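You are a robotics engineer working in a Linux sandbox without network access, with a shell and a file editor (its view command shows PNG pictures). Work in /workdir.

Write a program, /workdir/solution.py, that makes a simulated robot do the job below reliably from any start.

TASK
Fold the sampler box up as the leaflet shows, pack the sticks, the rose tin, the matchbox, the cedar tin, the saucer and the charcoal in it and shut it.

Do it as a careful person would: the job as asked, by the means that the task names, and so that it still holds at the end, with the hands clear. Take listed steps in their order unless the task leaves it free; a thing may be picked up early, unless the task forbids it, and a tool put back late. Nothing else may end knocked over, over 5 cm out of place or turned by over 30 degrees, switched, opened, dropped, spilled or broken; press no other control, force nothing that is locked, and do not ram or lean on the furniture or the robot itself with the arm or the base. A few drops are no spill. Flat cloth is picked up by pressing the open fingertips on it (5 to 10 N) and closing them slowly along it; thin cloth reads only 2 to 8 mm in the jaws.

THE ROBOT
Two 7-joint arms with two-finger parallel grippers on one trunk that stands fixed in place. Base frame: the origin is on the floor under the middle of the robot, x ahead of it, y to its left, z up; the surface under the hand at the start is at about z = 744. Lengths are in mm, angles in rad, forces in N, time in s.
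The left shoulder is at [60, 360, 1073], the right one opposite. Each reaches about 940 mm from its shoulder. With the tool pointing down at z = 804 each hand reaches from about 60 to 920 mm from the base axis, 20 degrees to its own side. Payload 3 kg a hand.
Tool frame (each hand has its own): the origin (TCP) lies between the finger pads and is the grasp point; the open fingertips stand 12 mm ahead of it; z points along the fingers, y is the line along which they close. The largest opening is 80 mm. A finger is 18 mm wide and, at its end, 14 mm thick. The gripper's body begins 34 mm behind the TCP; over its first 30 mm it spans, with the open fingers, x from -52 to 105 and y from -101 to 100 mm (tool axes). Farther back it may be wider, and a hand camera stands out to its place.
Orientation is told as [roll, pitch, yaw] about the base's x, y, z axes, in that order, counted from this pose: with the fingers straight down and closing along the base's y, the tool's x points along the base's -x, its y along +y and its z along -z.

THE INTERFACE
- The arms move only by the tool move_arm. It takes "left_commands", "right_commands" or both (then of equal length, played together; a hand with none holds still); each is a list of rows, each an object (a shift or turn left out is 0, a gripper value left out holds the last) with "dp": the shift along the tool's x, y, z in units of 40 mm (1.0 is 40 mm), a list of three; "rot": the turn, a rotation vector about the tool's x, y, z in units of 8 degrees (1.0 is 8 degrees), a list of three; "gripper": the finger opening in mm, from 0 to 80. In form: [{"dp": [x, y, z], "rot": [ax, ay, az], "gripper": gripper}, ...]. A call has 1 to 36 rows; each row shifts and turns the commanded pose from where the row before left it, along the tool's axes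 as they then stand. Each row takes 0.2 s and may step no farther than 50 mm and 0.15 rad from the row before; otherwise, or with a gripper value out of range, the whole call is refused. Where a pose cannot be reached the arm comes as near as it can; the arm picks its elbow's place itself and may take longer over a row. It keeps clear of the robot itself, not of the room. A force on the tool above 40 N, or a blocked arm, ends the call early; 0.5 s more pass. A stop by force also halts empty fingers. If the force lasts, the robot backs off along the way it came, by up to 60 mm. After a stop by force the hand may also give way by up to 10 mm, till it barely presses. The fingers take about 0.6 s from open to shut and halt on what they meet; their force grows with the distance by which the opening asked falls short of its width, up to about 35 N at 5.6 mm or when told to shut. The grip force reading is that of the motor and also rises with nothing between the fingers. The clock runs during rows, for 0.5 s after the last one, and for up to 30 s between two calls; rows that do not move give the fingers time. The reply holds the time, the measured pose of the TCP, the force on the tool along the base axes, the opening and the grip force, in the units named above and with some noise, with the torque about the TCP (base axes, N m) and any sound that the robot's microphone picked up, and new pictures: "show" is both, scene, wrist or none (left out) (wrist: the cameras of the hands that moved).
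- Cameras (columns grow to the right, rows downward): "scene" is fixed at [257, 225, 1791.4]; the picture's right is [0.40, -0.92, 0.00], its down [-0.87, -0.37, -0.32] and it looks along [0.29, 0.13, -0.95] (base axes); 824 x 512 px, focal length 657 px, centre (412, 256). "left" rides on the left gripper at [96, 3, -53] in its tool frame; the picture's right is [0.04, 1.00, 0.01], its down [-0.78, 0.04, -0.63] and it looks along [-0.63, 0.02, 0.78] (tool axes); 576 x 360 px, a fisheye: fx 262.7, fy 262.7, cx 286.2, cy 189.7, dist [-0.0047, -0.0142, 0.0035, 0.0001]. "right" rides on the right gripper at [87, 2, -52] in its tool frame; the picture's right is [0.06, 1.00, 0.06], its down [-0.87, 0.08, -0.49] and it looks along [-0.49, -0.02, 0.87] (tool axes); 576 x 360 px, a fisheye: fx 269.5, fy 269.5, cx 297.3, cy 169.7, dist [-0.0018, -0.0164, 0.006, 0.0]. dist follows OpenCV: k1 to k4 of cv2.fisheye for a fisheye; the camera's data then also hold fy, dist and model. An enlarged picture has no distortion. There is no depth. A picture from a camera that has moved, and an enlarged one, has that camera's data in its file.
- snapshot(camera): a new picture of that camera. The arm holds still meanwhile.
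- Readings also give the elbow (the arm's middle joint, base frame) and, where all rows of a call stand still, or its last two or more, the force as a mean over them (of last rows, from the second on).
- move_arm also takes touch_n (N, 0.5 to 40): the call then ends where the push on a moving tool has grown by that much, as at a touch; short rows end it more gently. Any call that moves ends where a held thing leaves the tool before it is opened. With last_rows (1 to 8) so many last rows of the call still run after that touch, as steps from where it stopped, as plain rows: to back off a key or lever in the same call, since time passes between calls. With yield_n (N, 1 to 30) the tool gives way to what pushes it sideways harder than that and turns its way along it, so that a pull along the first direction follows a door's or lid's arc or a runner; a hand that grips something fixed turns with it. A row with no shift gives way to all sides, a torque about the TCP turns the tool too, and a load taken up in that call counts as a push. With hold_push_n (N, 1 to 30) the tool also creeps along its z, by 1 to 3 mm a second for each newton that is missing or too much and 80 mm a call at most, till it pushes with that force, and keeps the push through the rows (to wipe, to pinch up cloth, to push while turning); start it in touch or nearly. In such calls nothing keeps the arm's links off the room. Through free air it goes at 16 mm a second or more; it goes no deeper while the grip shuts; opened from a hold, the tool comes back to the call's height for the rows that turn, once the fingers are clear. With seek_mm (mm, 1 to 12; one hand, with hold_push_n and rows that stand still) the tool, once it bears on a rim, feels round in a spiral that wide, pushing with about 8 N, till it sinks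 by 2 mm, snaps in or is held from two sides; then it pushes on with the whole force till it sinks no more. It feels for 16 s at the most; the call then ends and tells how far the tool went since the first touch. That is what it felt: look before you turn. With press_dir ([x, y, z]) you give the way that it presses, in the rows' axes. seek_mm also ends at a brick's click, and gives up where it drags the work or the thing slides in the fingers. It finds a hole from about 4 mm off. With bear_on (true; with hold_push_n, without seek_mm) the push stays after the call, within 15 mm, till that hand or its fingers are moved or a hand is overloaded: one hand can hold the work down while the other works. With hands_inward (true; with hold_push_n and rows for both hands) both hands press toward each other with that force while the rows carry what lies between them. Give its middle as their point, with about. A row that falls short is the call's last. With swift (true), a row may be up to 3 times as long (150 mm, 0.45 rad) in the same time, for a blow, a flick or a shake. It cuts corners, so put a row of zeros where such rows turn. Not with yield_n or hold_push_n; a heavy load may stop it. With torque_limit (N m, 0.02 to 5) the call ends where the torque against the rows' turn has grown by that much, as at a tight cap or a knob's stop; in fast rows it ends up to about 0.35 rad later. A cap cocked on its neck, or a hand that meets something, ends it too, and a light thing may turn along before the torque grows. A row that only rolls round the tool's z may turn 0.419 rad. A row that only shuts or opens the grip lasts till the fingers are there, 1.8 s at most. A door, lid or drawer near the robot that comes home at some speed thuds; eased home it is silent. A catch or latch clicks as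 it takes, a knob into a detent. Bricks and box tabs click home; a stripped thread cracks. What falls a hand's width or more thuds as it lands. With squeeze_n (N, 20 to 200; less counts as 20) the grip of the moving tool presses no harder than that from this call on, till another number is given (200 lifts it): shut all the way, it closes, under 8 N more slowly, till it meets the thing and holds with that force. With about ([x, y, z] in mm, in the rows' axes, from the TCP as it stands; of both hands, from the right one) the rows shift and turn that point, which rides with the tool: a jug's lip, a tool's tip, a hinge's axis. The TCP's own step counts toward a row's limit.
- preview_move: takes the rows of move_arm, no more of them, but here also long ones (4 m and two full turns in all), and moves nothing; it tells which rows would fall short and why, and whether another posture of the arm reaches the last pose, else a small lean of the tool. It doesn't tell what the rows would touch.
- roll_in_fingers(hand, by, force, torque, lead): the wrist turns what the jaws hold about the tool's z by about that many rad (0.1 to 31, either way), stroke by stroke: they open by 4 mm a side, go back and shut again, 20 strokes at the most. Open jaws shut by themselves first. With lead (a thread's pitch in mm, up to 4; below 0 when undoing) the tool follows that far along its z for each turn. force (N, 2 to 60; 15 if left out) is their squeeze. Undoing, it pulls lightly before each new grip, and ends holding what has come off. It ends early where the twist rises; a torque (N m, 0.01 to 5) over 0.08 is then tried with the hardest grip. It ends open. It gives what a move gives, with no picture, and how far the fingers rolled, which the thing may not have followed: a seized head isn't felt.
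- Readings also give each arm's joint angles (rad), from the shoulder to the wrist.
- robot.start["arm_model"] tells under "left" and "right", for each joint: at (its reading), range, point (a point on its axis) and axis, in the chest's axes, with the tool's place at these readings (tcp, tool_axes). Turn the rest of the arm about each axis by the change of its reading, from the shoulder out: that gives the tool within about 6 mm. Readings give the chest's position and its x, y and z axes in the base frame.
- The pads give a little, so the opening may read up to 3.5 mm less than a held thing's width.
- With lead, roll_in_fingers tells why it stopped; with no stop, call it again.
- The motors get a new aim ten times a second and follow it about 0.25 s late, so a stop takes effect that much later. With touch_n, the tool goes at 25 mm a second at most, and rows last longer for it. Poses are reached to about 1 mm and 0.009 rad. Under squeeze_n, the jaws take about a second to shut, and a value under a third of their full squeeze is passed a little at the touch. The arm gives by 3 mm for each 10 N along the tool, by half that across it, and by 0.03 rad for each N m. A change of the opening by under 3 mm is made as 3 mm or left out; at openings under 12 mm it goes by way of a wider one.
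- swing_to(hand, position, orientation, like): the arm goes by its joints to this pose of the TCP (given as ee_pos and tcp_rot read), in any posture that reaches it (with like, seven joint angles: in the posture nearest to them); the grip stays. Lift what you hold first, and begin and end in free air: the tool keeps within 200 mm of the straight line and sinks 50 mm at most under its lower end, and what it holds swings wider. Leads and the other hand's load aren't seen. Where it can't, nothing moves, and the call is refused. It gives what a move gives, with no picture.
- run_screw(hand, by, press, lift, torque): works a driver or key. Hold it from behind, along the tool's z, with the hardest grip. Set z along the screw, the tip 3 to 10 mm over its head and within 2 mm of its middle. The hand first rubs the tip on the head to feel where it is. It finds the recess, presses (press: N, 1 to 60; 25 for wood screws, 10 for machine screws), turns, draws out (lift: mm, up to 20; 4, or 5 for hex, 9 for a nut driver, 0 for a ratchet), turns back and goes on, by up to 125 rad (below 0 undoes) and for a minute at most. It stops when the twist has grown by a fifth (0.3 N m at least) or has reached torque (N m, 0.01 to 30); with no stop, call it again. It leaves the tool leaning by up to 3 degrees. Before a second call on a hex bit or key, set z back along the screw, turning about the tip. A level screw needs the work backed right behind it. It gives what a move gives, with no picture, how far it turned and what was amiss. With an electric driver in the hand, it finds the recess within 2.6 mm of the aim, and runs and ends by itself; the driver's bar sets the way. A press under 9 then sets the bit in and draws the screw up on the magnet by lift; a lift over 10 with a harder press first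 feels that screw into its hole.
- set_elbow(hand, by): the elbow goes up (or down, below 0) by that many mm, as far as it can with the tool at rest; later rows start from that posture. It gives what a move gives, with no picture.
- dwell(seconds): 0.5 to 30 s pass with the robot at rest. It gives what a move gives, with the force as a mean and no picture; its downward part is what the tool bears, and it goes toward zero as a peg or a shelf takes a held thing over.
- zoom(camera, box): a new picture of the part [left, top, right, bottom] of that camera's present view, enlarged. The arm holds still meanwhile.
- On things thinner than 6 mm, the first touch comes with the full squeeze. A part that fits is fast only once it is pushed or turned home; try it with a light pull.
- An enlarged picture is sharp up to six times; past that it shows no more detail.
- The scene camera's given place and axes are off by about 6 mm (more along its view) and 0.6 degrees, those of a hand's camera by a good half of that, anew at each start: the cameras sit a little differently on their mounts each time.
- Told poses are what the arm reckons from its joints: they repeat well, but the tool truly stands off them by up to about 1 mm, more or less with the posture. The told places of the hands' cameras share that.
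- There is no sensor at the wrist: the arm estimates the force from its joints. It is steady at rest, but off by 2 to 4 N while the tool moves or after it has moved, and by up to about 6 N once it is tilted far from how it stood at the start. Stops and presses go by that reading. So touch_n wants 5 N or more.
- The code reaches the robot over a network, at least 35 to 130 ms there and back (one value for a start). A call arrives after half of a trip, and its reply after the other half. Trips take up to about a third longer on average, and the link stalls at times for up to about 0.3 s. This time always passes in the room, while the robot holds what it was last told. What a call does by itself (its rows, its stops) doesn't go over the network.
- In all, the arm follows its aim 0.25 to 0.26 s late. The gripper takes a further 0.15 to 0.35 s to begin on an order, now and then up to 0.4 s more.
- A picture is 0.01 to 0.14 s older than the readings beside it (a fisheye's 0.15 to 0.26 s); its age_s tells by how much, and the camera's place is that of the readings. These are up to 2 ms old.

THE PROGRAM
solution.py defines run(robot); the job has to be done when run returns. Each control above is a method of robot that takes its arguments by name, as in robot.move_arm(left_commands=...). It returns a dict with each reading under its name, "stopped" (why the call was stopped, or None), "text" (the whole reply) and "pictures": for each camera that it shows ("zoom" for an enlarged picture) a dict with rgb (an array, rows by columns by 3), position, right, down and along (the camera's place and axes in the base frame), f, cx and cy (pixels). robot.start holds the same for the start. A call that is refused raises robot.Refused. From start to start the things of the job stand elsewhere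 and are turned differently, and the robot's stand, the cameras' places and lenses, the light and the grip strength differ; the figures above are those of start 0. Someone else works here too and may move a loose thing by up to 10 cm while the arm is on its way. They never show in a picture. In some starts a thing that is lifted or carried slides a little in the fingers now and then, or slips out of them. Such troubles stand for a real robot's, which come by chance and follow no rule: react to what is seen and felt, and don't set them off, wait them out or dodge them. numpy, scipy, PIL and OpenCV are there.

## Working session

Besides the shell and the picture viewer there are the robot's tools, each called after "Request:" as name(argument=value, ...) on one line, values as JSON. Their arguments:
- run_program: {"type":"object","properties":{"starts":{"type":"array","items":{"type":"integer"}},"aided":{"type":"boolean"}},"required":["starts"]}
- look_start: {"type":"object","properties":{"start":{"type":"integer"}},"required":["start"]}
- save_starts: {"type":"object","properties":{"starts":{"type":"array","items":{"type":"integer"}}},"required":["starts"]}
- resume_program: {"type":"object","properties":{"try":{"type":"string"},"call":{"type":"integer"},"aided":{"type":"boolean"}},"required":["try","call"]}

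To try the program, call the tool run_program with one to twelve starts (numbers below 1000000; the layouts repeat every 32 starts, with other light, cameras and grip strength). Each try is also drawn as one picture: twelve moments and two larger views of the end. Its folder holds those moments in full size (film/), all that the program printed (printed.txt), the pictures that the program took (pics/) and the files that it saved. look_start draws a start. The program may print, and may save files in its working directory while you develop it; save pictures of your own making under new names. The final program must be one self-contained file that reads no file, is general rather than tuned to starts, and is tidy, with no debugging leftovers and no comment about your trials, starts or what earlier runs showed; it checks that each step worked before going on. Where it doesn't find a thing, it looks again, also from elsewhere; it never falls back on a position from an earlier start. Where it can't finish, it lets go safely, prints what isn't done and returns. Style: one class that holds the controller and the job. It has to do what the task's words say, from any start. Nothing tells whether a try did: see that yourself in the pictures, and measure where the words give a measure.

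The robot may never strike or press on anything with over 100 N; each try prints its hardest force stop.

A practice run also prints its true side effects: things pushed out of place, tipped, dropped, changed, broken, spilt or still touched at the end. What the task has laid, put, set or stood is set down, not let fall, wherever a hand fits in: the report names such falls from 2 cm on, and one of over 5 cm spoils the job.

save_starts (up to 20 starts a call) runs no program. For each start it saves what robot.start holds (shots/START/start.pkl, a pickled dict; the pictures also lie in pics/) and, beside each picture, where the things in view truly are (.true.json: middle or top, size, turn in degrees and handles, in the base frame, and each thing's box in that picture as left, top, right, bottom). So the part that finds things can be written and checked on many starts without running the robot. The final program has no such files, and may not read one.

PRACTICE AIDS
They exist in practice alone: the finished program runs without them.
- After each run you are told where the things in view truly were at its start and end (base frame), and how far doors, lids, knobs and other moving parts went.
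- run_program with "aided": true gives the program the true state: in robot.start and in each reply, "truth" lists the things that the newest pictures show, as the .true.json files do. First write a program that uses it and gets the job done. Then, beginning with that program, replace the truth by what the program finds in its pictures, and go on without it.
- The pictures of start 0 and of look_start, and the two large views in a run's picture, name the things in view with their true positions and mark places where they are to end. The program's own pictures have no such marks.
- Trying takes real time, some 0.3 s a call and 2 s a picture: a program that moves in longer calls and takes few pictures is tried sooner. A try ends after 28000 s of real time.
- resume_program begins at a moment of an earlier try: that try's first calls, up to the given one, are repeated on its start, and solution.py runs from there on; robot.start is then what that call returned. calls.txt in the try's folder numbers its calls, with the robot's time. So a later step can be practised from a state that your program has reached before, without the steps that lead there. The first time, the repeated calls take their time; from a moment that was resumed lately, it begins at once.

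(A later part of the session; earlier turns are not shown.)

```bash
cd /workdir && cat src/e_job.py src/h_main.py
```

```text
# ---------------------------------------------------------------------------------------------
# The job
# ---------------------------------------------------------------------------------------------

# Ways of the fingers round an ear. The longer a crease is held, the less it springs back.
BACK_EAR_WAY = [(116, 123), (70, 119), (52, 105), (45, 82), (52, 68), *[(62, 59)] * 8, (45, 82), (45, 120)]
FRONT_EAR_WAY = [(116, 123), (70, 119), (52, 105), (45, 82), (52, 68), *[(60, 59)] * 3, (45, 82), (45, 120)]
LEANING_EAR_WAY = [(136, 122), (86, 118), (61, 100), (59, 78), (61, 100), (76, 135)]


class Setback(Exception):
    """A move or a step did not go as it should."""


class BoxJob:
    """Moves the two arms, keeps track of the box and the things, and does the job."""

    def __init__(self, robot):
        self.robot = robot
        self.reading = robot.start
        self.arms = {hand: arm_of(robot.start, hand) for hand in HANDS}
        self.aim = {hand: self.measured(hand) for hand in HANDS}
        self.jaws = {hand: 80.0 for hand in HANDS}
        self.errors = {name: np.zeros(6) for name in (*HANDS, 'scene')}
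        self.palettes = {name: [vec(0, 0.03), vec(0.12, 0.28)] for name in self.errors}
        self.holds = dict.fromkeys(HANDS)       # per hand: what it holds, and the TCP's height when it took it
        self.box = None
        self.loose = [name for name in HINGES if name != 'wall top']        # the hinges that are measured
        self.edge = None                        # a point on the table's edge, and the yaw across the table
        self.leaflet = None                     # its right end, along that edge
        self.station = None                     # the box's place of work, along that edge
        self.leeway = 0                         # how much farther to the right there is room for it
        self.clicks = 0                         # how many tabs have been heard to go home
        self.things = {}
        self.packed = []

    # ----- Moving -----------------------------------------------------------------------------

    def measured(self, hand):
        axes = Rotation.from_euler('xyz', self.reading[hand + '_tcp_rot']).as_matrix() @ DOWN
        return vec(*self.reading[hand + '_ee_pos']), axes

    def joints(self, hand):
        return vec(*self.reading[hand + '_joint angles'])

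    def opening(self, hand):
        return self.reading[hand + '_grip_width']

    def force(self, hand):
        return vec(*self.reading[hand + '_wrist_force'])

    def to_base(self, point):
        return vec(self.box['x'], self.box['y'], self.box['z']) + rz(self.box['yaw']) @ vec(*point)

    def to_box(self, point):
        return rz(-self.box['yaw']) @ (point - self.to_base((0, 0, 0)))

    def pose(self, point, turned, at=(0, 0, TIP), grip=None):
        """The pose that puts the tool's point `at` on a point of the box frame.

        `turned` is the turn, in the box's axes, from fingers down and closing along Y.
        """
        axes = rz(self.box['yaw']) @ turned @ DOWN
        return self.to_base(point) - axes @ vec(*at), axes, grip

    def move(self, left=(), right=(), stride=40, twist=8, hold=0, **options):
        """Leads one hand or both through their poses, in rows of at most `stride` and `twist`."""
        ways = {hand: way for hand, way in zip(HANDS, (left, right)) if way}
        tracks = {hand: [(*self.aim[hand], self.jaws[hand])] for hand in ways}
        for goals in zip(*ways.values()):
            count = max(steps_between(tracks[hand][-1], goal, stride, twist) for hand, goal in zip(ways, goals))
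            for hand, goal in zip(ways, goals):
                last = tracks[hand][-1]
                widen = 0 if goal[2] is None else goal[2] - last[2]
                tracks[hand] += [(*between(last, goal, k / count), last[2] + widen * k / count)
                                 for k in range(1, count + 1)]
        moving = [hand for hand, track in tracks.items() if any((row[0] != track[0][0]).any() for row in track)]
        if 'right' in moving:
            self.keep_off_wall(tracks['right'])
        for track in tracks.values():
            track += track[-1:] * hold
        while len(track) > 1:
            rows = {}
            for hand, track in tracks.items():
                rows[hand + '_commands'] = [
                    dict(dp=(a[1].T @ (b[0] - a[0]) / 40).tolist(), rot=(np.degrees(rotvec(a[1].T @ b[1])) / 8).tolist(),
                         gripper=float(np.clip(b[2], 0, 80))) for a, b in zip(track, track[1:37])]
                del track[:len(rows[hand + '_commands'])]
                self.aim[hand], self.jaws[hand] = track[0][:2], track[0][2]
            self.reading = self.robot.move_arm(**rows, **options)
            self.clicks += self.reading['text'].count('click')
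            stopped = self.reading['stopped']
            short = [hand for hand in moving if self.fell_short(hand)]
            for hand in HANDS if stopped else short:
                self.aim[hand] = self.measured(hand)
            if stopped and 'left the tool' in stopped:
                if any(self.holds[hand] and self.opening(hand) < 1.2 or self.carries(hand) for hand in ways):
                    raise Setback('something slipped out of the fingers')
                return self.move(**{hand: way[-1:] for hand, way in ways.items()},
                                 stride=stride, twist=twist, hold=hold, **options)
            if stopped and 'touch_n' in options:
                break
            if stopped or short:
                raise Setback(stopped or f'the {short[0]} hand fell short')
        return self.reading

    def keep_off_wall(self, poses):
        """Raises the right elbow first, where following the poses would swing it out to the wall."""
        arm = self.arms['right']
        for _ in range(4):
            postures = [self.joints('right')[None]]
            for pose in poses[2::3] + poses[-1:]:
                postures.append(solve(arm, postures[-1], pose, 3)[0])
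            room = off_wall(arm, balls(arm, np.vstack(postures)), 3)
            if room.min() > min(0, room[0] - 0.05):
                return
            self.reading = self.robot.set_elbow(hand='right', by=20)
        raise Setback('the right elbow would meet the wall')

    def carries(self, hand):
        return bool(self.holds[hand]) and self.holds[hand][0] in THINGS

    def fell_short(self, hand):
        miss = np.linalg.norm(self.measured(hand)[0] - self.aim[hand][0])
        return hand + ' hand out of reach' in self.reading['text'] or miss > 4 + np.linalg.norm(self.force(hand)) / 2

    def go(self, hand, *poses, **options):
        return self.move(**{hand: poses}, **options)

    def shifted(self, hand, shift):
        """The hand's aim, shifted along the box's axes."""
        return self.aim[hand][0] + rz(self.box['yaw']) @ vec(*shift), self.aim[hand][1], None

    def grip(self, hand, opening, hold=2, **options):
        self.jaws[hand] = opening
        self.go(hand, self.shifted(hand, (0, 0, 0)), hold=hold, **options)
        return self.opening(hand)

    def touch(self, hand, pose, force=8, stride=4):
        """Goes toward the pose, slowly; tells whether the hand met something on the way."""
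        return bool(self.go(hand, pose, stride=stride, touch_n=force)['stopped'])

    def close_on(self, hand, name, width, most=None, squeeze=200):
        found = self.grip(hand, 0, squeeze_n=squeeze)
        if not max(width - 5, width / 2) < found < (most or 1.1 * width + 2.5):
            raise Setback(f'the {name} is not between the fingers')
        self.holds[hand] = name, self.measured(hand)[0][2]

    def pinch(self, hand, name, width, pose, *later):
        """Takes a wall of the box between the fingers, unless they hold it already."""
        if self.holds[hand]:
            return
        self.travel(hand, backed(pose, 45), pose, *later, height=100)
        self.go(hand, backed(pose, 35, width + 24), hold=1)
        if self.touch(hand, pose, 12, 5):
            raise Setback(f'the fingers struck the {name}')
        self.close_on(hand, name, width)

    def release(self, hand, widen=25):
        self.holds[hand] = None
        self.grip(hand, min(self.opening(hand) + widen, 80), hold=1, squeeze_n=200)

    def travel(self, hand, *poses, beside=None, height=140):
        """Brings the hand above the first pose, in a posture from which it can follow them all.

        `beside` is a pose that the other hand is to take meanwhile.
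        """
        lifted = raised(self.aim[hand], max(self.box['z'] + height - self.aim[hand][0][2], 0))
        if np.linalg.norm(self.in_open(lifted)[0] - self.aim[hand][0]) > 5:
            self.go(hand, lifted, self.in_open(lifted))
        route = self.route(poses, height)
        for posture, _ in self.postures(hand, route, beside)[:12]:
            try:
                self.reading = self.robot.swing_to(
                    hand=hand, position=route[0][0].tolist(), like=posture.tolist(),
                    orientation=Rotation.from_matrix(route[0][1] @ DOWN).as_euler('xyz').tolist())
            except self.robot.Refused:
                continue
            self.aim[hand] = route[0][:2]
            if self.reading['stopped'] or self.fell_short(hand):
                self.aim[hand] = self.measured(hand)
                raise Setback(f'the {hand} arm was stopped on its way')
            if np.linalg.norm(route[1][0] - route[0][0]) > 1:
                self.go(hand, route[1])
            return
        raise Setback(f'the {hand} arm has no posture for the next move')

    def postures(self, hand, route, beside=None):
        other = balls(self.arms[OTHER[hand]], self.joints(OTHER[hand])[None], beside)
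        return good_postures(self.arms[hand], self.joints(hand), route, other)

    def route(self, poses, height):
        above = raised(poses[0], max(self.box['z'] + height - poses[0][0][2], 0))
        return [self.in_open(above), above, *poses]

    def in_open(self, pose):
        """The nearest pose at that height where the hand may turn without meeting the leaflet or a wall."""
        if self.leaflet is None:
            return raised(pose, 0)
        depth, along, height = self.on_table(pose[0])
        depth = min(depth, LEAFLET_FOOT - 115 + LEAFLET_SLOPE * height, TABLE_DEPTH - 140)
        return self.table_point(depth, max(along, self.leaflet - TABLE_END + 140), height), pose[1], None

    def walls(self):
        """The wall behind the table, the wall at its right end, and the leaflet."""
        walls = [[(-1, 0, 0, -TABLE_DEPTH)], [(0, 1, 0, self.leaflet - TABLE_END)],
                 [(-0.84, 0, 0.84 * LEAFLET_SLOPE, -0.84 * LEAFLET_FOOT), (0, -1, 0, -self.leaflet), (0, 0, 1, 270)]]
        return [placed(wall + vec(0, 0, 0, 6), self.edge[0], rz(self.edge[1])) for wall in walls]

    def ease(self, hand, poses):
        """How comfortably the arm can follow the poses: 1 is ample, 0 is not at all."""
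        room = least_gap(np.vstack([pose[0] + BODY_POINTS @ pose[1].T for pose in poses]), self.walls())
        if room < 0 or min(spare_reach(self.arms[hand], pose) for pose in poses) < 5:
            return 0
        postures = good_postures(self.arms[hand], self.joints(hand), self.route(poses, 110))
        return min(max((worst for _, worst in postures[:3]), default=0), room / 15)

    def park(self, hand):
        place = vec(380, 540 if hand == 'left' else -300, self.box['z'] + 250)
        wall = self.arms[hand]['wall']
        pose = self.within_reach(hand, (place + wall[:3] * max(0, 200 + wall[3] - wall[:3] @ place), DOWN, None))
        if np.linalg.norm(self.aim[hand][0] - pose[0]) > 10:
            self.travel(hand, pose)

    def within_reach(self, hand, pose):
        """A pose in free air, brought nearer to the shoulder or farther from it as need be."""
        away = (pose[0] - self.arms[hand]['point'][0]) * (1, 1, 0)
        poses = [(pose[0] + shift * away / np.linalg.norm(away), *pose[1:]) for shift in sorted(range(-500, 300, 5), key=abs)]
        return next((pose for pose in poses if 30 < spare_reach(self.arms[hand], pose) < 395), pose)

    def lean_to_reach(self, hand, pose_at, leans):
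        """The smallest of the leans that brings pose_at(lean) in easy reach, or else nearest to it."""
        return min(leans, key=lambda lean: (max(abs(spare_reach(self.arms[hand], pose_at(lean)) - 207), 193), abs(lean)))

    # ----- Looking ----------------------------------------------------------------------------

    def view(self, name, picture=None):
        """A picture, with what is needed to fit the box to it."""
        picture = picture or self.robot.snapshot(camera=name)['pictures'][name]
        blockers = [solid for hand in HANDS for solid in hand_solids(self.measured(hand), self.opening(hand))]
        blockers += [thing_solid(self.things[packed], 3) for packed in self.packed if self.box['back wall'] < 60]
        palette = palette_of(corrected(picture, self.errors[name]), self.box, blockers, self.palettes[name])
        if self.leaflet is None or np.allclose(palette, self.palettes[name], atol=0.35 * math.dist(*self.palettes[name])):
            self.palettes[name] = palette
        return dict(picture, name=name, blockers=blockers, palette=self.palettes[name],
                    materials=materials(picture['rgb'], self.palettes[name]),
                    brightness=picture['rgb'][..., 1:].mean(2, dtype=np.float32))

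    def look(self, *hands, expect=None, widely=False):
        """Measures the box anew. `expect` holds guesses for the hinges that have just been moved.

        Returns the share of the box's edges that are seen where they should be.
        """
        def fitted(hinges, trials, doubt):
            slack = dict(x=8, y=8, yaw=4, **{name: 15 if name in hinges else 2 for name in self.loose})
            box = search_box(self.cameras(views), self.box, trials, 0.12 if widely else 0.5)
            box, _, share = fit_box(views, box, slack, self.errors)
            return share - doubt, share, box

        self.box.update(expect or {})
        views = [self.view(hand) for hand in hands]
        moved = [name for name in self.loose if name in (expect or {})]
        fits = [fitted(moved, [], 0)]
        if moved:
            fits.append(fitted(moved, hinge_trials(moved), 0.02))
        if widely or max(fit[0] for fit in fits) < 0.4:
            fits.append(fitted(self.loose, place_trials(self.loose), 0 if widely else 0.15))
        _, share, self.box = max(fits, key=lambda fit: fit[0])
        return share

    def cameras(self, views):
        return [corrected(view, self.errors[view['name']]) for view in views]

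    def require(self, name, low, high=180):
        if not low <= self.box[name] <= high:
            raise Setback(f'the {name} stands at {self.box[name]:.0f} degrees')

    def review(self):
        """Looks at the whole box from above, without counting on what was known of it."""
        for _ in range(2):
            before = self.to_base((0, 0, 0))
            for hand, y, yaw in (('left', 230, -90), ('right', -110, 90)):
                self.travel(hand, self.within_reach(hand, self.pose((-20, y, 270), rz(yaw))), height=270)
            self.move(*[[raised(self.aim[hand], 0, 80)] for hand in HANDS], hold=1)
            if self.look(*HANDS, widely=True) > 0.45 and np.linalg.norm(self.to_box(before)) < 30:
                return

    def on_table(self, points):
        """Points of the base frame as depth behind the table's edge, way along it to the left, and height."""
        return (points - self.edge[0]) @ rz(self.edge[1])

    def table_point(self, depth, along, height=0):
        return self.edge[0] + rz(self.edge[1]) @ vec(depth, along, height)

    def from_edge(self, point=(0, 0, 0)):
        """How far a point of the box frame lies behind the table's edge."""
        return self.on_table(self.to_base(point))[0]

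    def locate_blank(self):
        pictures = self.robot.start['pictures']
        for shift in (150, 150, 0):
            score, self.box = max((find_blank(picture, 742) for picture in pictures.values()), key=lambda found: found[0])
            if score > 0.33:
                views = [self.view(name, pictures[name]) for name in HANDS]
                self.box = fit_box(views, self.box, dict(x=30, y=30, z=6, yaw=3), self.errors, reaches=(45, 30, 20, 12, 8))[0]
                return
            self.move(*[[(self.aim[hand][0] + vec(0, sign * shift, 0), self.aim[hand][1], None)]
                        for hand, sign in zip(HANDS, (1, 0))])
            pictures = {name: self.robot.snapshot(camera=name)['pictures'][name] for name in self.errors}
        raise Setback('the blank is nowhere to be seen')

    def survey(self):
        """Finds the blank, the table's height and edge, and how the hands' cameras really sit."""
        self.locate_blank()
        views = []
        for x, yaw, height in ((-70, 0, 150), (0, 90, 180), (10, 180, 150), (0, 90, 100)):
            for hand, y, sign in (('left', 200, -1), ('right', -130, 1)):
                self.travel(hand, self.within_reach(hand, self.pose((x, y, height), rz(sign * yaw))), height=100)
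            self.reading = self.robot.dwell(seconds=0.5)
            views += [self.view(hand) for hand in HANDS]
        cameras = dict.fromkeys(HANDS, vec(4, 4, 4, 0.5, 0.5, 0.5))
        self.box = fit_box(views, self.box, dict(x=10, y=10, z=8, yaw=2), self.errors, cameras, (25, 14, 8, 4, 2))[0]
        self.go('left', self.pose((30, 200, 14), rz(-90), grip=0))
        if not self.touch('left', self.pose((30, 200, -8), rz(-90)), 7, 0.8):
            raise Setback('the table is not felt where it is seen')
        self.box['z'] = self.measured('left')[0][2] - TIP - CARD
        self.go('left', self.pose((30, 200, 100), rz(-90)))
        self.box, self.errors, share = fit_box(views, self.box, dict(x=5, y=5, yaw=1), self.errors, cameras)
        support, *self.edge = find_table_edge(self.cameras(views[2:6]), self.box)
        if share < 0.5 or support < 20:
            raise Setback('the blank or the edge of the table is not seen well enough')
        self.leaflet = find_leaflet(self.cameras(views), self.edge)
        self.arms['right']['wall'], = self.walls()[1]
        self.station = self.on_table(self.to_base((0, 0, 0)))[1]
        self.station += self.toward_middle(50)

    def toward_middle(self, most):
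        """A shift along the table's edge that brings the place of work nearer to the middle between the arms."""
        return -float(np.clip(self.table_point(95, self.station)[1] - 100, 0, most))


    # ----- The whole job ----------------------------------------------------------------------

    def let_go(self):
        """Sets down what the hands hold and lifts them clear."""
        for hand in sorted(HANDS, key=lambda hand: (bool(self.holds[hand]), self.force(hand)[2])):
            if self.holds[hand]:
                height = self.aim[hand][0][2] - self.holds[hand][1]
                if height > 1 and self.opening(hand) > 1.2:
                    self.touch(hand, raised(self.aim[hand], -height), 7, 2)
                self.release(hand, 6 if self.carries(hand) else 40)
            if self.box and self.aim[hand][0][2] < self.box['z'] + 200:
                self.go(hand, backed(self.aim[hand], 45), stride=8)

    def attempt(self, name, step, tries=5):
        """Does a step; after a setback it lets go, looks at the box afresh and tries again."""
        for count in range(tries):
            try:
                if count:
                    self.let_go()
                if count and self.leaflet is not None:
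                    self.review()
                step()
                return True
            except (Setback, self.robot.Refused) as setback:
                self.report(name, setback)
        return False

    def report(self, name, setback):
        print(f'{name}: {setback}')

    def steps(self):
        return {
            'find the blank': self.survey,
            'clear space': self.clear_space,
            'raise the near side': self.raise_near_side,
            'raise the far side': self.raise_far_side,
            'fold the front ears': self.fold_front_ears,
            'roll the front wall': self.roll_front_wall,
            'lock the front wall': self.lock_front_wall,
            'fold the back ears': self.fold_back_ears,
            'raise the back wall': self.raise_back_wall,
            'lay the lid flat': self.lay_lid_flat,
            'fold the far wing': partial(self.stand_up, 'far wing', True),
            'fold the near wing': partial(self.stand_up, 'near wing', True),
            'fold the flap': partial(self.stand_up, 'flap', False),
            'set the box ready': self.set_for_packing,
            **{f'pack the {name}': partial(self.pack, name) for name in THINGS},
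            'shut the lid': self.shut_lid,
        }

    def work(self):
        steps = self.steps()
        for name in list(steps):
            if not self.attempt(name, steps[name]):
                print('Not done: ' + ', '.join(steps) + '.')
                with suppress(Setback, self.robot.Refused):
                    self.let_go()
                return
            del steps[name]


def run(robot):
    BoxJob(robot).work()
```

```bash
cd /workdir && cat dev/hook.py dev/build dev/t_dry.py dev/t_th2.py
```

```text
# ---- dev only ----
import pickle, time, traceback, sys
np.set_printoptions(suppress=True, precision=1, linewidth=200)
STATE=None; STOP=None; MAXFAIL=3
TN={'near side':'left side','far side':'right side','near front ear':'left front ear','far front ear':'right front ear','near back ear':'left back ear','far back ear':'right back ear','near wing':'left lid wing','far wing':'right lid wing','flap':'lid flap'}
SH={n:''.join(w[0] for w in n.split()).upper() if ' ' in n else n for n in HINGES}; SH['far wing']='FWg'; SH['near wing']='NWg'
f1=lambda v:'['+' '.join('%.1f'%x for x in v)+']'
f0=lambda v:'['+' '.join('%.0f'%x for x in v)+']'
class Counted:
    def __init__(s,robot,n): s._r=robot; s.n=n; s.start=robot.start; s.Refused=robot.Refused; s.truth={}; s.seen=set(); s.take(robot.start); s.log=open('log.txt','w')
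    def p(s,*a): print(*a,file=s.log,flush=True)
    def take(s,r):
        for t in r.get('truth') or []: s.truth[t['name']]=t; s.seen.add(t['name'])
    def __getattr__(s,k):
        f=getattr(s._r,k)
        def g(**kw):
            s.n+=1
            pre=s.__dict__.get('last',s.start)
            try: r=f(**kw)
            except s.Refused as e: s.p('  ! refused',k,str(e)[:200]); raise
            s.take(r)
            if 'left_joint angles' in r: s.last=r
            if k=='move_arm' and 'arms' in s.__dict__ and not r['stopped']:
                for h in HANDS:
                    rows=kw.get(h+'_commands')
                    if not rows: continue
                    arm=s.arms[h]; q=vec(*pre[h+'_joint angles'])[None]; p,R=[a[0] for a in forward(arm,q)[:2]]
                    for row in rows:
                        p=p+R@vec(*row['dp'])*40; R=R@rotation(np.radians(8*vec(*row['rot'])))
                        if any(row['dp']) or any(row['rot']): q=solve(arm,q,(p,R),2)[0]
                    if abs(q[0]-r[h+'_joint angles']).max()>0.12: s.p('  ! DRIFT #%d'%s.n,h[0],pre[h+'_joint angles'],'pred',q[0].round(2).tolist(),'got',r[h+'_joint angles'])
            if k in ('move_arm','swing_to'):
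                extra=[l for l in r['text'].split('\n') if not l.startswith(('time','left_','right_','chest','left joints','right joints','stops so far','stopped in'))]
                if extra: s.p('  ! #%d'%s.n,str(extra)[:260])
            return r
        return g
class Dev(BoxJob):
    def p(s,*a): s.robot.p(*a)
    def where(s):
        f=sys._getframe(2)
        while f.f_code.co_name in ('go','grip','move','travel','touch','release','close_on'): f=f.f_back
        return '%s:%d'%(f.f_code.co_name[:14],f.f_lineno-f.f_code.co_firstlineno)
    def hand(s,h):
        p,R=s.measured(h); return '%s%s F%s w%.1f'%(h[0],f0(s.to_box(p+R[:,2]*12)),f0(rz(-s.box['yaw'])@s.force(h)),s.opening(h))
    def move(s,left=(),right=(),**k):
        try: return super().move(left,right,**k)
        finally: s.p('    m #%d'%s.robot.n,s.where(),*[s.hand(h) for h,w in zip(HANDS,(left,right)) if w or np.linalg.norm(s.force(h))>7],'c%.0f'%clearance(*[balls(s.arms[h],s.joints(h)[None]) for h in HANDS])[0])
    def travel(s,h,*a,**k):
        super().travel(h,*a,**k); s.p('    m #%d travel'%s.robot.n,s.hand(h),f1(s.reading[h+'_joint angles']),f0(s.reading[h+'_elbow']))
    def view(s,name,picture=None):
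        v=super().view(name,picture); s.robot.views=getattr(s.robot,'__dict__').get('views',[])+[v]; return v
    def note(s,tag,extra=''):
        T=s.robot.truth; seen=s.robot.seen; o=[]
        if 'sampler box' in seen:
            t=T['sampler box']; o.append('err%s y%.1f'%(f1(s.to_box(vec(*t['centre']))-(0,0,1.5)),t['yaw']-s.box['yaw'])+(' TILT%d'%t['tilt'] if t['tilt'] else ''))
        for n in HINGES:
            k='sampler box '+TN.get(n,n); t=T[k]['now'] if k in seen else None
            shown=s.robot.__dict__.setdefault('shown',{}); old=shown.get(n,(0,0)); cur=(s.box[n],old[1] if t is None else t)
            if max(abs(cur[0]-old[0]),abs(cur[1]-old[1]))>2.5: shown[n]=cur; o.append('%s=%.0f'%(SH[n],s.box[n])+('' if t is not None and abs(t-s.box[n])<1.6 else '?' if t is None else '(%.0f)'%t))
        s.p('  L #%d'%s.robot.n,tag,extra,*o)
        V=s.robot.__dict__.get('views',[]); ims=[]
        for v in V:
            cam=corrected(v,s.errors[v['name']]); im=v['rgb'].copy(); ids,px,nr,kind=expected_edges(cam,s.box,v['blockers']); off=seek_edges(v,px,nr,kind,np.full(len(px),4.))
            for p,o_ in zip(px,off): cv2.circle(im,tuple(np.int32(p*16).tolist()),14,(0,255,0) if abs(o_)<3 else (0,80,255),-1,shift=4)
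            cv2.putText(im,'%d %s'%(s.robot.n,tag),(4,14),0,.5,(255,255,0),1); ims.append(cv2.resize(im,(576,360)))
        if ims: cv2.imwrite('fit%03d.jpg'%s.robot.n,np.hstack(ims[-4:])[:,:,::-1])
        if V: pickle.dump(dict(views=[{k:x for k,x in v.items() if k not in ('materials','brightness')} for v in V],box=s.box,before=getattr(s,'before',None),errors=s.errors,edge=s.edge,truth={k:T[k] for k in seen}),open('look%03d.pkl'%s.robot.n,'wb'))
        s.robot.views=[]; s.robot.seen=set()
    def look(s,*hands,**k):
        s.robot.seen=set(); s.robot.views=[]; b=dict(s.box); s.before=(b,k); r=super().look(*hands,**k)
        s.note(s.where(),'%.2f mv%s'%(r,f0([*(rz(-b['yaw'])@vec(s.box['x']-b['x'],s.box['y']-b['y'],0))[:2],s.box['yaw']-b['yaw']]))); return r
    def terr(s,t):
        T=s.robot.truth.get(t['name'])
        if not T or t['name'] not in s.robot.seen: return t['name'][:3]+'?'
        return t['name'][:3]+f1(rz(-s.box['yaw'])@(vec(*T['centre'])-t['foot']-(0,0,t['size'][2]/2)))+('' if is_round(t) else 'y%.0f'%wrap(T['yaw']-t['yaw'],180))+(' TILT%d'%T['tilt'] if T['tilt'] else '')
    def keep(s,kind,**k):
        V=s.robot.__dict__.get('views',[])
        if V: pickle.dump(dict(view={a:x for a,x in s.cameras(V[-1:])[0].items() if a not in ('materials','brightness')},box=s.box,truth={a:s.robot.truth[a] for a in s.robot.seen},**k),open('%s%03d.pkl'%(kind,s.robot.n),'wb'))
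        s.robot.views=[]; s.robot.seen=set()
    def spot_things(s,names):
        try: super().spot_things(names)
        finally: s.p('  S #%d'%s.robot.n,*[s.terr(s.things[n]) for n in names if n in s.things]); s.keep('spot')
    def look_at(s,h,seen):
        s.robot.seen=set(); t=seen
        try: t=super().look_at(h,seen); return t
        finally: s.p('  A #%d'%s.robot.n,h[0],s.terr(t),'mv%.0f'%np.linalg.norm(t['foot']-seen['foot'])); s.keep('at',seen=seen,thing=t)
    def close_on(s,h,*a,**k):
        super().close_on(h,*a,**k); s.took=s.measured(h)
    def slide_in_hand(s,h,taken):
        s.robot.seen=set(); o=super().slide_in_hand(h,taken); t=taken[1]; p,R=s.measured(h); Q=R@s.took[1].T
        held=dict(t,foot=p+Q@(t['foot']-s.took[0]),yaw=t['yaw']+np.degrees(rotvec(Q)[2]))
        s.p('  H #%d'%s.robot.n,f1(rz(-s.box['yaw'])@o),s.terr(dict(held,foot=held['foot']+o)),'w%.1f'%s.opening(h)); s.keep('held',thing=held,pose=s.measured(h)); return o
    def report(s,name,e):
        print(name,e); s.p('!! SETBACK',str(e)[:150],[(f.name,f.lineno) for f in traceback.extract_tb(e.__traceback__)[1:] if f.lineno<Counted.take.__code__.co_firstlineno][:4])
        if s.box: s.peek('setback',*HANDS,'scene')
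        s.fails=getattr(s,'fails',0)+1
        if s.fails>MAXFAIL: raise RuntimeError('dev stop')
    def pack(s,n):
        super().pack(n); s.robot.seen=set(); s.view(min(HANDS,key=lambda h:np.linalg.norm(s.to_box(s.aim[h][0])))); s.p('  P #%d'%s.robot.n,*[s.terr(s.things[k]) for k in (s.packed if len(s.packed)==6 else [n])]); s.keep('packed',things=s.things)
    def survey(s):
        super().survey(); s.note('survey','edge %.0f skew %.1f leaf %.0f'%(s.from_edge(),s.box['yaw']-s.edge[1],s.leaflet)+('(%s)'%f0(s.on_table(vec(*s.robot.truth['box leaflet']['centre']))[:2]-(0,210)) if 'box leaflet' in s.robot.truth else ''))
def run(robot):
    st=pickle.loads(STATE) if STATE else None
    robot=Counted(robot,st['n'] if st else 0); states={}
    if st: job=Dev.__new__(Dev); job.__dict__.update(st['job']); job.robot=robot; job.reading=robot.start; job.arms['right']['wall'],=job.walls()[1]
    else: job=Dev(robot)
    t0=time.time(); robot.arms=job.arms; job.__dict__.setdefault('clicks',0); job.__dict__.setdefault('loose',[n for n in HINGES if n not in LOCKED])
    try:
        for k,(name,step) in enumerate(job.steps().items()):
            key=name.replace(' the ',' ').replace(' ','_')
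            if st and key!=st['next'] and not states: continue
            if k and (states or not st): job.reading=robot.dwell(seconds=0.5)
            states[robot.n]=pickle.dumps(dict(n=robot.n,next=key,job={a:b for a,b in job.__dict__.items() if a not in ('robot','reading')}))
            robot.p('==',key,'MARK',robot.n,'%.0fs'%(time.time()-t0))
            if key==STOP: break
            if not job.attempt(name,step): raise RuntimeError('gave up')
        else:
            job.reading=robot.dwell(seconds=0.5); robot.p('== END MARK',robot.n,'%.0fs'%(time.time()-t0))
            states[robot.n]=pickle.dumps(dict(n=robot.n,next=None,job={a:b for a,b in job.__dict__.items() if a not in ('robot','reading')}))
    except Exception as e:
        robot.p('!! FAIL',repr(e),[(f.name,f.lineno) for f in traceback.extract_tb(e.__traceback__)[1:]])
        for h in HANDS: robot.p('  ! q',h,job.reading[h+'_joint angles'])
        robot.views=[]; robot.seen=set(); [job.view(n) for n in (*HANDS,'scene')]; job.note('fail')
    finally: pickle.dump(states,open('states.pkl','wb'))
def peek(s,tag,*cams):
    s.robot.seen=set(); s.robot.views=[]; [s.view(c) for c in cams or HANDS]; s.note(tag)
Dev.peek=peek
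#!/bin/bash
# build [final] | build [TRY CALL [NEXTSTEP]] ; env STOP=step, X=extra.py
cd /workdir
if [ "$1" = final ]; then cat src/*.py > solution.py; else cat src/*.py dev/hook.py $X > solution.py
[ -n "$MF" ] && echo "MAXFAIL=$MF" >> solution.py
[ -n "$STOP" ] && echo "STOP='$STOP'" >> solution.py
[ -n "$2" ] && python3 -c "
import pickle
s=pickle.loads(pickle.load(open('runs/$1/states.pkl','rb'))[$2])
if '$3': s['next']='$3'
print('STATE=',repr(pickle.dumps(s)))" >> solution.py; fi
python3 -m py_compile solution.py
# kinematic dry run of the job on all layouts
from load import *
import traceback,os
os.makedirs('/tmp/dry',exist_ok=True)
ED=pickle.load(open('/workdir/dev/edges.pkl','rb'))
class Fake:
    class Refused(Exception): pass
    def __init__(s,st):
        s.start=st; s.A={h:arm_of(st,h) for h in HANDS}; s.q={h:s.A[h]['at'][None].copy() for h in HANDS}; s.w={h:80 for h in HANDS}
        s.cmd={h:tuple(x[0] for x in forward(s.A[h],s.q[h])[:2]) for h in HANDS}; s.worst={}; s.tag=''; s.t=0
    def note(s,k,v):
        if v<s.worst.get((s.tag,k),1e9): s.worst[s.tag,k]=v
    def check(s):
        B={h:balls(s.A[h],s.q[h]) for h in HANDS}; s.note('clear',clearance(B['left'],B['right'])[0]-40)
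        for h in HANDS:
            q=s.q[h][0]; s.note('lim'+h[0],(np.minimum(q-s.A[h]['range'][:,0],s.A[h]['range'][:,1]-q).min()-.1)*100)
            _,_,pt,J=forward(s.A[h],s.q[h]); s.note('self'+h[0],clearance(B[h],(pt[:,1:2]+vec(60,-60)[:,None]*J[:,None,3:,1],vec(66,66)))[0]-28); s.note('wall',off_wall(s.A[h],B[h])[0]*30+10); p,R=s.cmd[h]; C=np.array([(x,y,z) for x,y,z in ((30,100,-34),(-30,100,-34),(30,-100,-34),(-30,-100,-34),(-52,0,-36),(112,0,-48),(0,100,-100),(0,-100,-100))])@R.T+p
            X=(C-s.e[0])@rz(s.e[1])[:,0]; Y=(C-s.e[0])@rz(s.e[1])[:,1]; Z=C[:,2]-s.e[0][2]
            s.note('leaf'+h[0],np.where((Y>s.leaf-4)&(Z<270),(316+.65*Z-X)*.84-5,99).min()); s.note('plat'+h[0],np.hypot(np.maximum(C[:,0]-165,0),np.maximum(C[:,2]-740,0)).min()-10)
    def reply(s,stopped=None):
        r=dict(stopped=stopped,text='')
        for h in HANDS:
            p,R=(x[0] for x in forward(s.A[h],s.q[h])[:2])
            r.update({h+'_ee_pos':p,h+'_tcp_rot':Rotation.from_matrix(R@DOWN).as_euler('xyz'),h+'_wrist_force':(0,0,0),h+'_grip_width':s.w[h],h+'_joint angles':s.q[h][0]})
        return r
    def move_arm(s,**k):
        rows={h:k[h+'_commands'] for h in HANDS if h+'_commands' in k}; s.t+=.6
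        for rr in zip(*rows.values()):
            s.t+=.2
            for h,r in zip(rows,rr):
                p,R=s.cmd[h]; s.cmd[h]=(p+R@vec(*r['dp'])*40,R@rotation(np.radians(vec(*r['rot'])*8))); s.w[h]=r['gripper']
                q,m=solve(s.A[h],s.q[h],s.cmd[h],3); s.note('jump'+h[0],(.6-abs(q-s.q[h]).max())*100); s.q[h]=q
            s.check()
        return s.reply()
    def swing_to(s,hand,position,orientation,like):
        s.q[hand]=np.array([like]); s.cmd[hand]=(vec(*position),Rotation.from_euler('xyz',orientation).as_matrix()@DOWN); s.check(); s.t+=2; return s.reply()
    def set_elbow(s,hand,by):
        s.note('elbow',s.worst.get((s.tag,'elbow'),0)-1); A=s.A[hand]; z=lambda q:forward(A,q)[2][0,3,2]; z0=z(s.q[hand])
        for _ in range(60):
            q=s.q[hand]; n=np.linalg.svd(forward(A,q)[3][0])[2][-1]*.03; q2=max([solve(A,q+k*n,s.cmd[hand],2)[0] for k in (1,-1)],key=z)
            if z(q2)<z(q)+.01 or z(q)>z0+by: break
            s.q[hand]=q2
        return s.reply()
    def dwell(s,seconds): return s.reply()
_gp=good_postures; _cf=comfort; LAST={}
def comfort(arm,joints,other):
    _,_,pt,J=forward(arm,joints); e=pt[:,3]-arm['point'][0]
    LAST['t'].append(np.array([np.minimum(joints-arm['range'][:,0],arm['range'][:,1]-joints).min(1),np.linalg.svd(J,compute_uv=False)[:,-1],clearance(balls(arm,joints),other) if other else 99+0*e[:,0],off_wall(arm,balls(arm,joints))*30+20,e[:,2],LAST['m'][:len(e)]*-1 if len(LAST['m'])==len(e) else 0*e[:,0]])); LAST['q']=joints
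    c=_cf(arm,joints,other); LAST['c'].append(c+100*LAST['t'][-1][5]); return c
_so=solve
def solve(*a): r=_so(*a); LAST['m']=r[1]; return r
def good_postures(arm,now,poses,*a):
    LAST.update(t=[],c=[]); r=_gp(arm,now,poses,*a)
    if not r and a and os.environ.get('V'):
        if not LAST['t']: print('   no IK, spare',[round(spare_reach(arm,p)) for p in poses])
        else: c=np.array(LAST['c']); k=c.min(0).argmax(); print('   lim,sv,clear,wall,ez,miss',np.array(LAST['t'])[:,:,k].min(0).round(3).tolist(),'at',c[:,k].argmin(),'of',len(c),LAST['q'][k],[round(spare_reach(arm,p)) for p in poses])
    return r
import load; load.comfort=comfort; load.solve=solve; load.good_postures=good_postures
class Dry(BoxJob):
    def spot_things(s,names):
        s.park('left'); mid=(s.leaflet-TABLE_END+s.station-150)/2; s.travel('right',s.within_reach('right',(s.table_point(260,mid,290),rz(s.edge[1])@DOWN,None)))
    def look_at(s,h,seen): s.notes.append(h[0].upper()*(h=='left')+seen['name'][:2]); return seen
    def slide_in_hand(s,*a): return np.zeros(3)
    def view(s,*a): return None
    def cameras(s,v): return v
    def tilted_point(s,*a,**k): return 135.5,50,25
    def close_on(s,h,name,*a,**k): s.grip(h,0); s.holds[h]=name,0
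    def touch(s,h,pose,force=8,stride=4): s.go(h,pose,stride=stride); s.clicks+=2*(force>25); return stride<2
    def reach_for(s,thing,places,upright):
        s.eases=[]; r=super().reach_for(thing,places,upright)
        if not r and os.environ.get('V'): g=s.grasps(thing,upright); print('   ',thing['name'],upright,s.on_table(thing['foot']).round()-(0,s.leaflet,0),len(places),len(g),[(a[0][0],*a[1:3]) for a in g[:6]],np.round(s.eases[:12],2).tolist())
        return r
    eases=[]
    def ease(s,*a): s.eases.append(super().ease(*a)); return s.eases[-1]
    def require(s,*a): pass
    def best_place(s,t):
        b=super().best_place(t); d=s.on_table(vec(b['x'],b['y'],0))[0]; k=b['yaw']-s.edge[1]; n='%.0f'%d+'>'*int(s.on_table(vec(b['x'],b['y'],0))[1]<s.station-5)+('/%.0f'%k if abs(k)>1 else '')
        s.notes.append('.' if n==getattr(s,'ln',0) else n); s.ln=n; return b
    def look(s,*h,expect=None,**k): s.box.update(expect or {}); return 1
def dry(n):
    st,T=shot(n); f=Fake(st); j=Dry(f); j.box=truebox(T); j.edge=f.e=(ED[n][0]+7*rz(ED[n][1])[:,0],ED[n][1]); o=[]; j.notes=[]
    j.things={k:dict(name=k,size=THINGS[k][0],yaw=T[k]['yaw'],foot=vec(*T[k]['centre'][:2],j.box['z'])) for k in THINGS}; j.edge[0][2]=j.box['z']
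    j.leaflet=f.leaf=find_leaflet([mkview(st['pictures'][c],c,j.box) for c in HANDS],j.edge); j.arms['right']['wall'],=j.walls()[1]; f.A=j.arms; j.station=j.on_table(j.to_base((0,0,0)))[1]; j.station+=j.toward_middle(50)
    for h,y,sg in (('left',200,-1),('right',-130,1)): j.travel(h,j.within_reach(h,j.pose((0,y,100),rz(sg*90))))
    go=False
    for f.tag,step in list(j.steps().items())[1:]:
        if f.tag.startswith('pack') and not j.things: j.things=kept
        kept=dict(j.things)
        if os.environ.get('FROM') and not go:
            if f.tag!=os.environ['FROM']: continue
            go=True; a,b=pickle.load(open('/tmp/dry/%d %s'%(n,f.tag),'rb')); j.__dict__.update(a); f.__dict__.update(b); j.notes=[]; f.worst={}; kept=dict(j.things)
        pickle.dump(({k:v for k,v in j.__dict__.items() if k!='robot'},{k:v for k,v in f.__dict__.items() if k!='start'}),open('/tmp/dry/%d %s'%(n,f.tag),'wb'))
        if f.tag==os.environ.get('TO'): break
        if f.tag.startswith(os.environ.get('SKIP','#')): continue
        try: step()
        except Setback as e: o.append('FAIL %s %s %s'%(f.tag,e,[x.lineno for x in traceback.extract_tb(e.__traceback__)[1:3]])); break
    return '%d %.0fs '%(n,f.t)+' '.join([','.join(j.notes).replace(',.','.')]+o+['%s:%s%.0f'%(a[-9:],b,v) for (a,b),v in f.worst.items() if v<0])
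if __name__=='__main__':
    from multiprocessing import Pool
    for l in Pool(2).imap(dry,[int(a) for a in sys.argv[1:]] or range(32)): print(l,flush=True)
from load import *
def one(f):
    d=pickle.load(open(f,'rb')); kind=f.split('/')[-1][:-7]; c=d['view']; c=colour_maps(c,c['blockers'][:10]+box_solids(d['box'])); o=[]
    L=pickle.load(open(sorted(glob.glob(os.path.dirname(f)+'/look*'))[0],'rb')); S=pickle.load(open(os.path.dirname(f)+'/states.pkl','rb')); j=BoxJob.__new__(BoxJob); j.__dict__.update(pickle.loads(list(S.values())[-1])['job'])
    for n in [d['seen']['name']] if kind=='at' else THINGS:
        T=d['truth'].get(n)
        if not T: continue
        t0=time.time(); sc=1
        if kind=='packed':
            t=d['things'].get(n)
            if not t or np.linalg.norm(t['foot'][:2]-(d['box']['x'],d['box']['y']))>90: continue
        else:
            if np.linalg.norm(vec(*T['centre'])[:2]-(d['box']['x'],d['box']['y']))<90: continue
            sc,t=find_thing([c],n,d['seen']['foot'],130,j.may_stand) if kind=='at' else find_thing([c],n,j.table_point(260,(j.leaflet-TABLE_END+j.station-150)/2+100),400,j.may_stand)
            if sc<(.3 if kind=='at' else .45): o.append((kind,n,sc,0,99,0,0,f)); continue
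        cl,t=fit_thing([c],t)
        o.append((kind,n,sc,cl,np.linalg.norm(t['foot'][:2]-T['centre'][:2]),0 if is_round(t) else abs(wrap(t['yaw']-T['yaw'],180)),time.time()-t0,f))
    return o
if __name__=='__main__':
    from multiprocessing import Pool
    R=sum(Pool(2).map(one,[f for a in sys.argv[1:] for k in ('at','spot','packed') for f in sorted(glob.glob('/workdir/runs/%s/%s*.pkl'%(a,k)))]),[])
    for kind in ('spot','at','packed'):
        for n in THINGS:
            A=np.array([r[2:7] for r in R if r[:2]==(kind,n) and r[4]!=99])
            if len(A): print(kind,n[:3],len(A),'score %.2f clar %.2f/%.2f err %.1f/%.1f/%.1f yaw %.1f t %.2f'%(A[:,0].min(),A[:,1].min(),np.median(A[:,1]),*np.percentile(A[:,2],(50,90,100)),A[:,3].max(),A[:,4].mean()))
    for r in R:
        if r[4]>(5 if r[0]=='spot' else 3): print(r[0],r[1],'%.2f %.2f %.1f'%r[2:5],r[7][14:])
```

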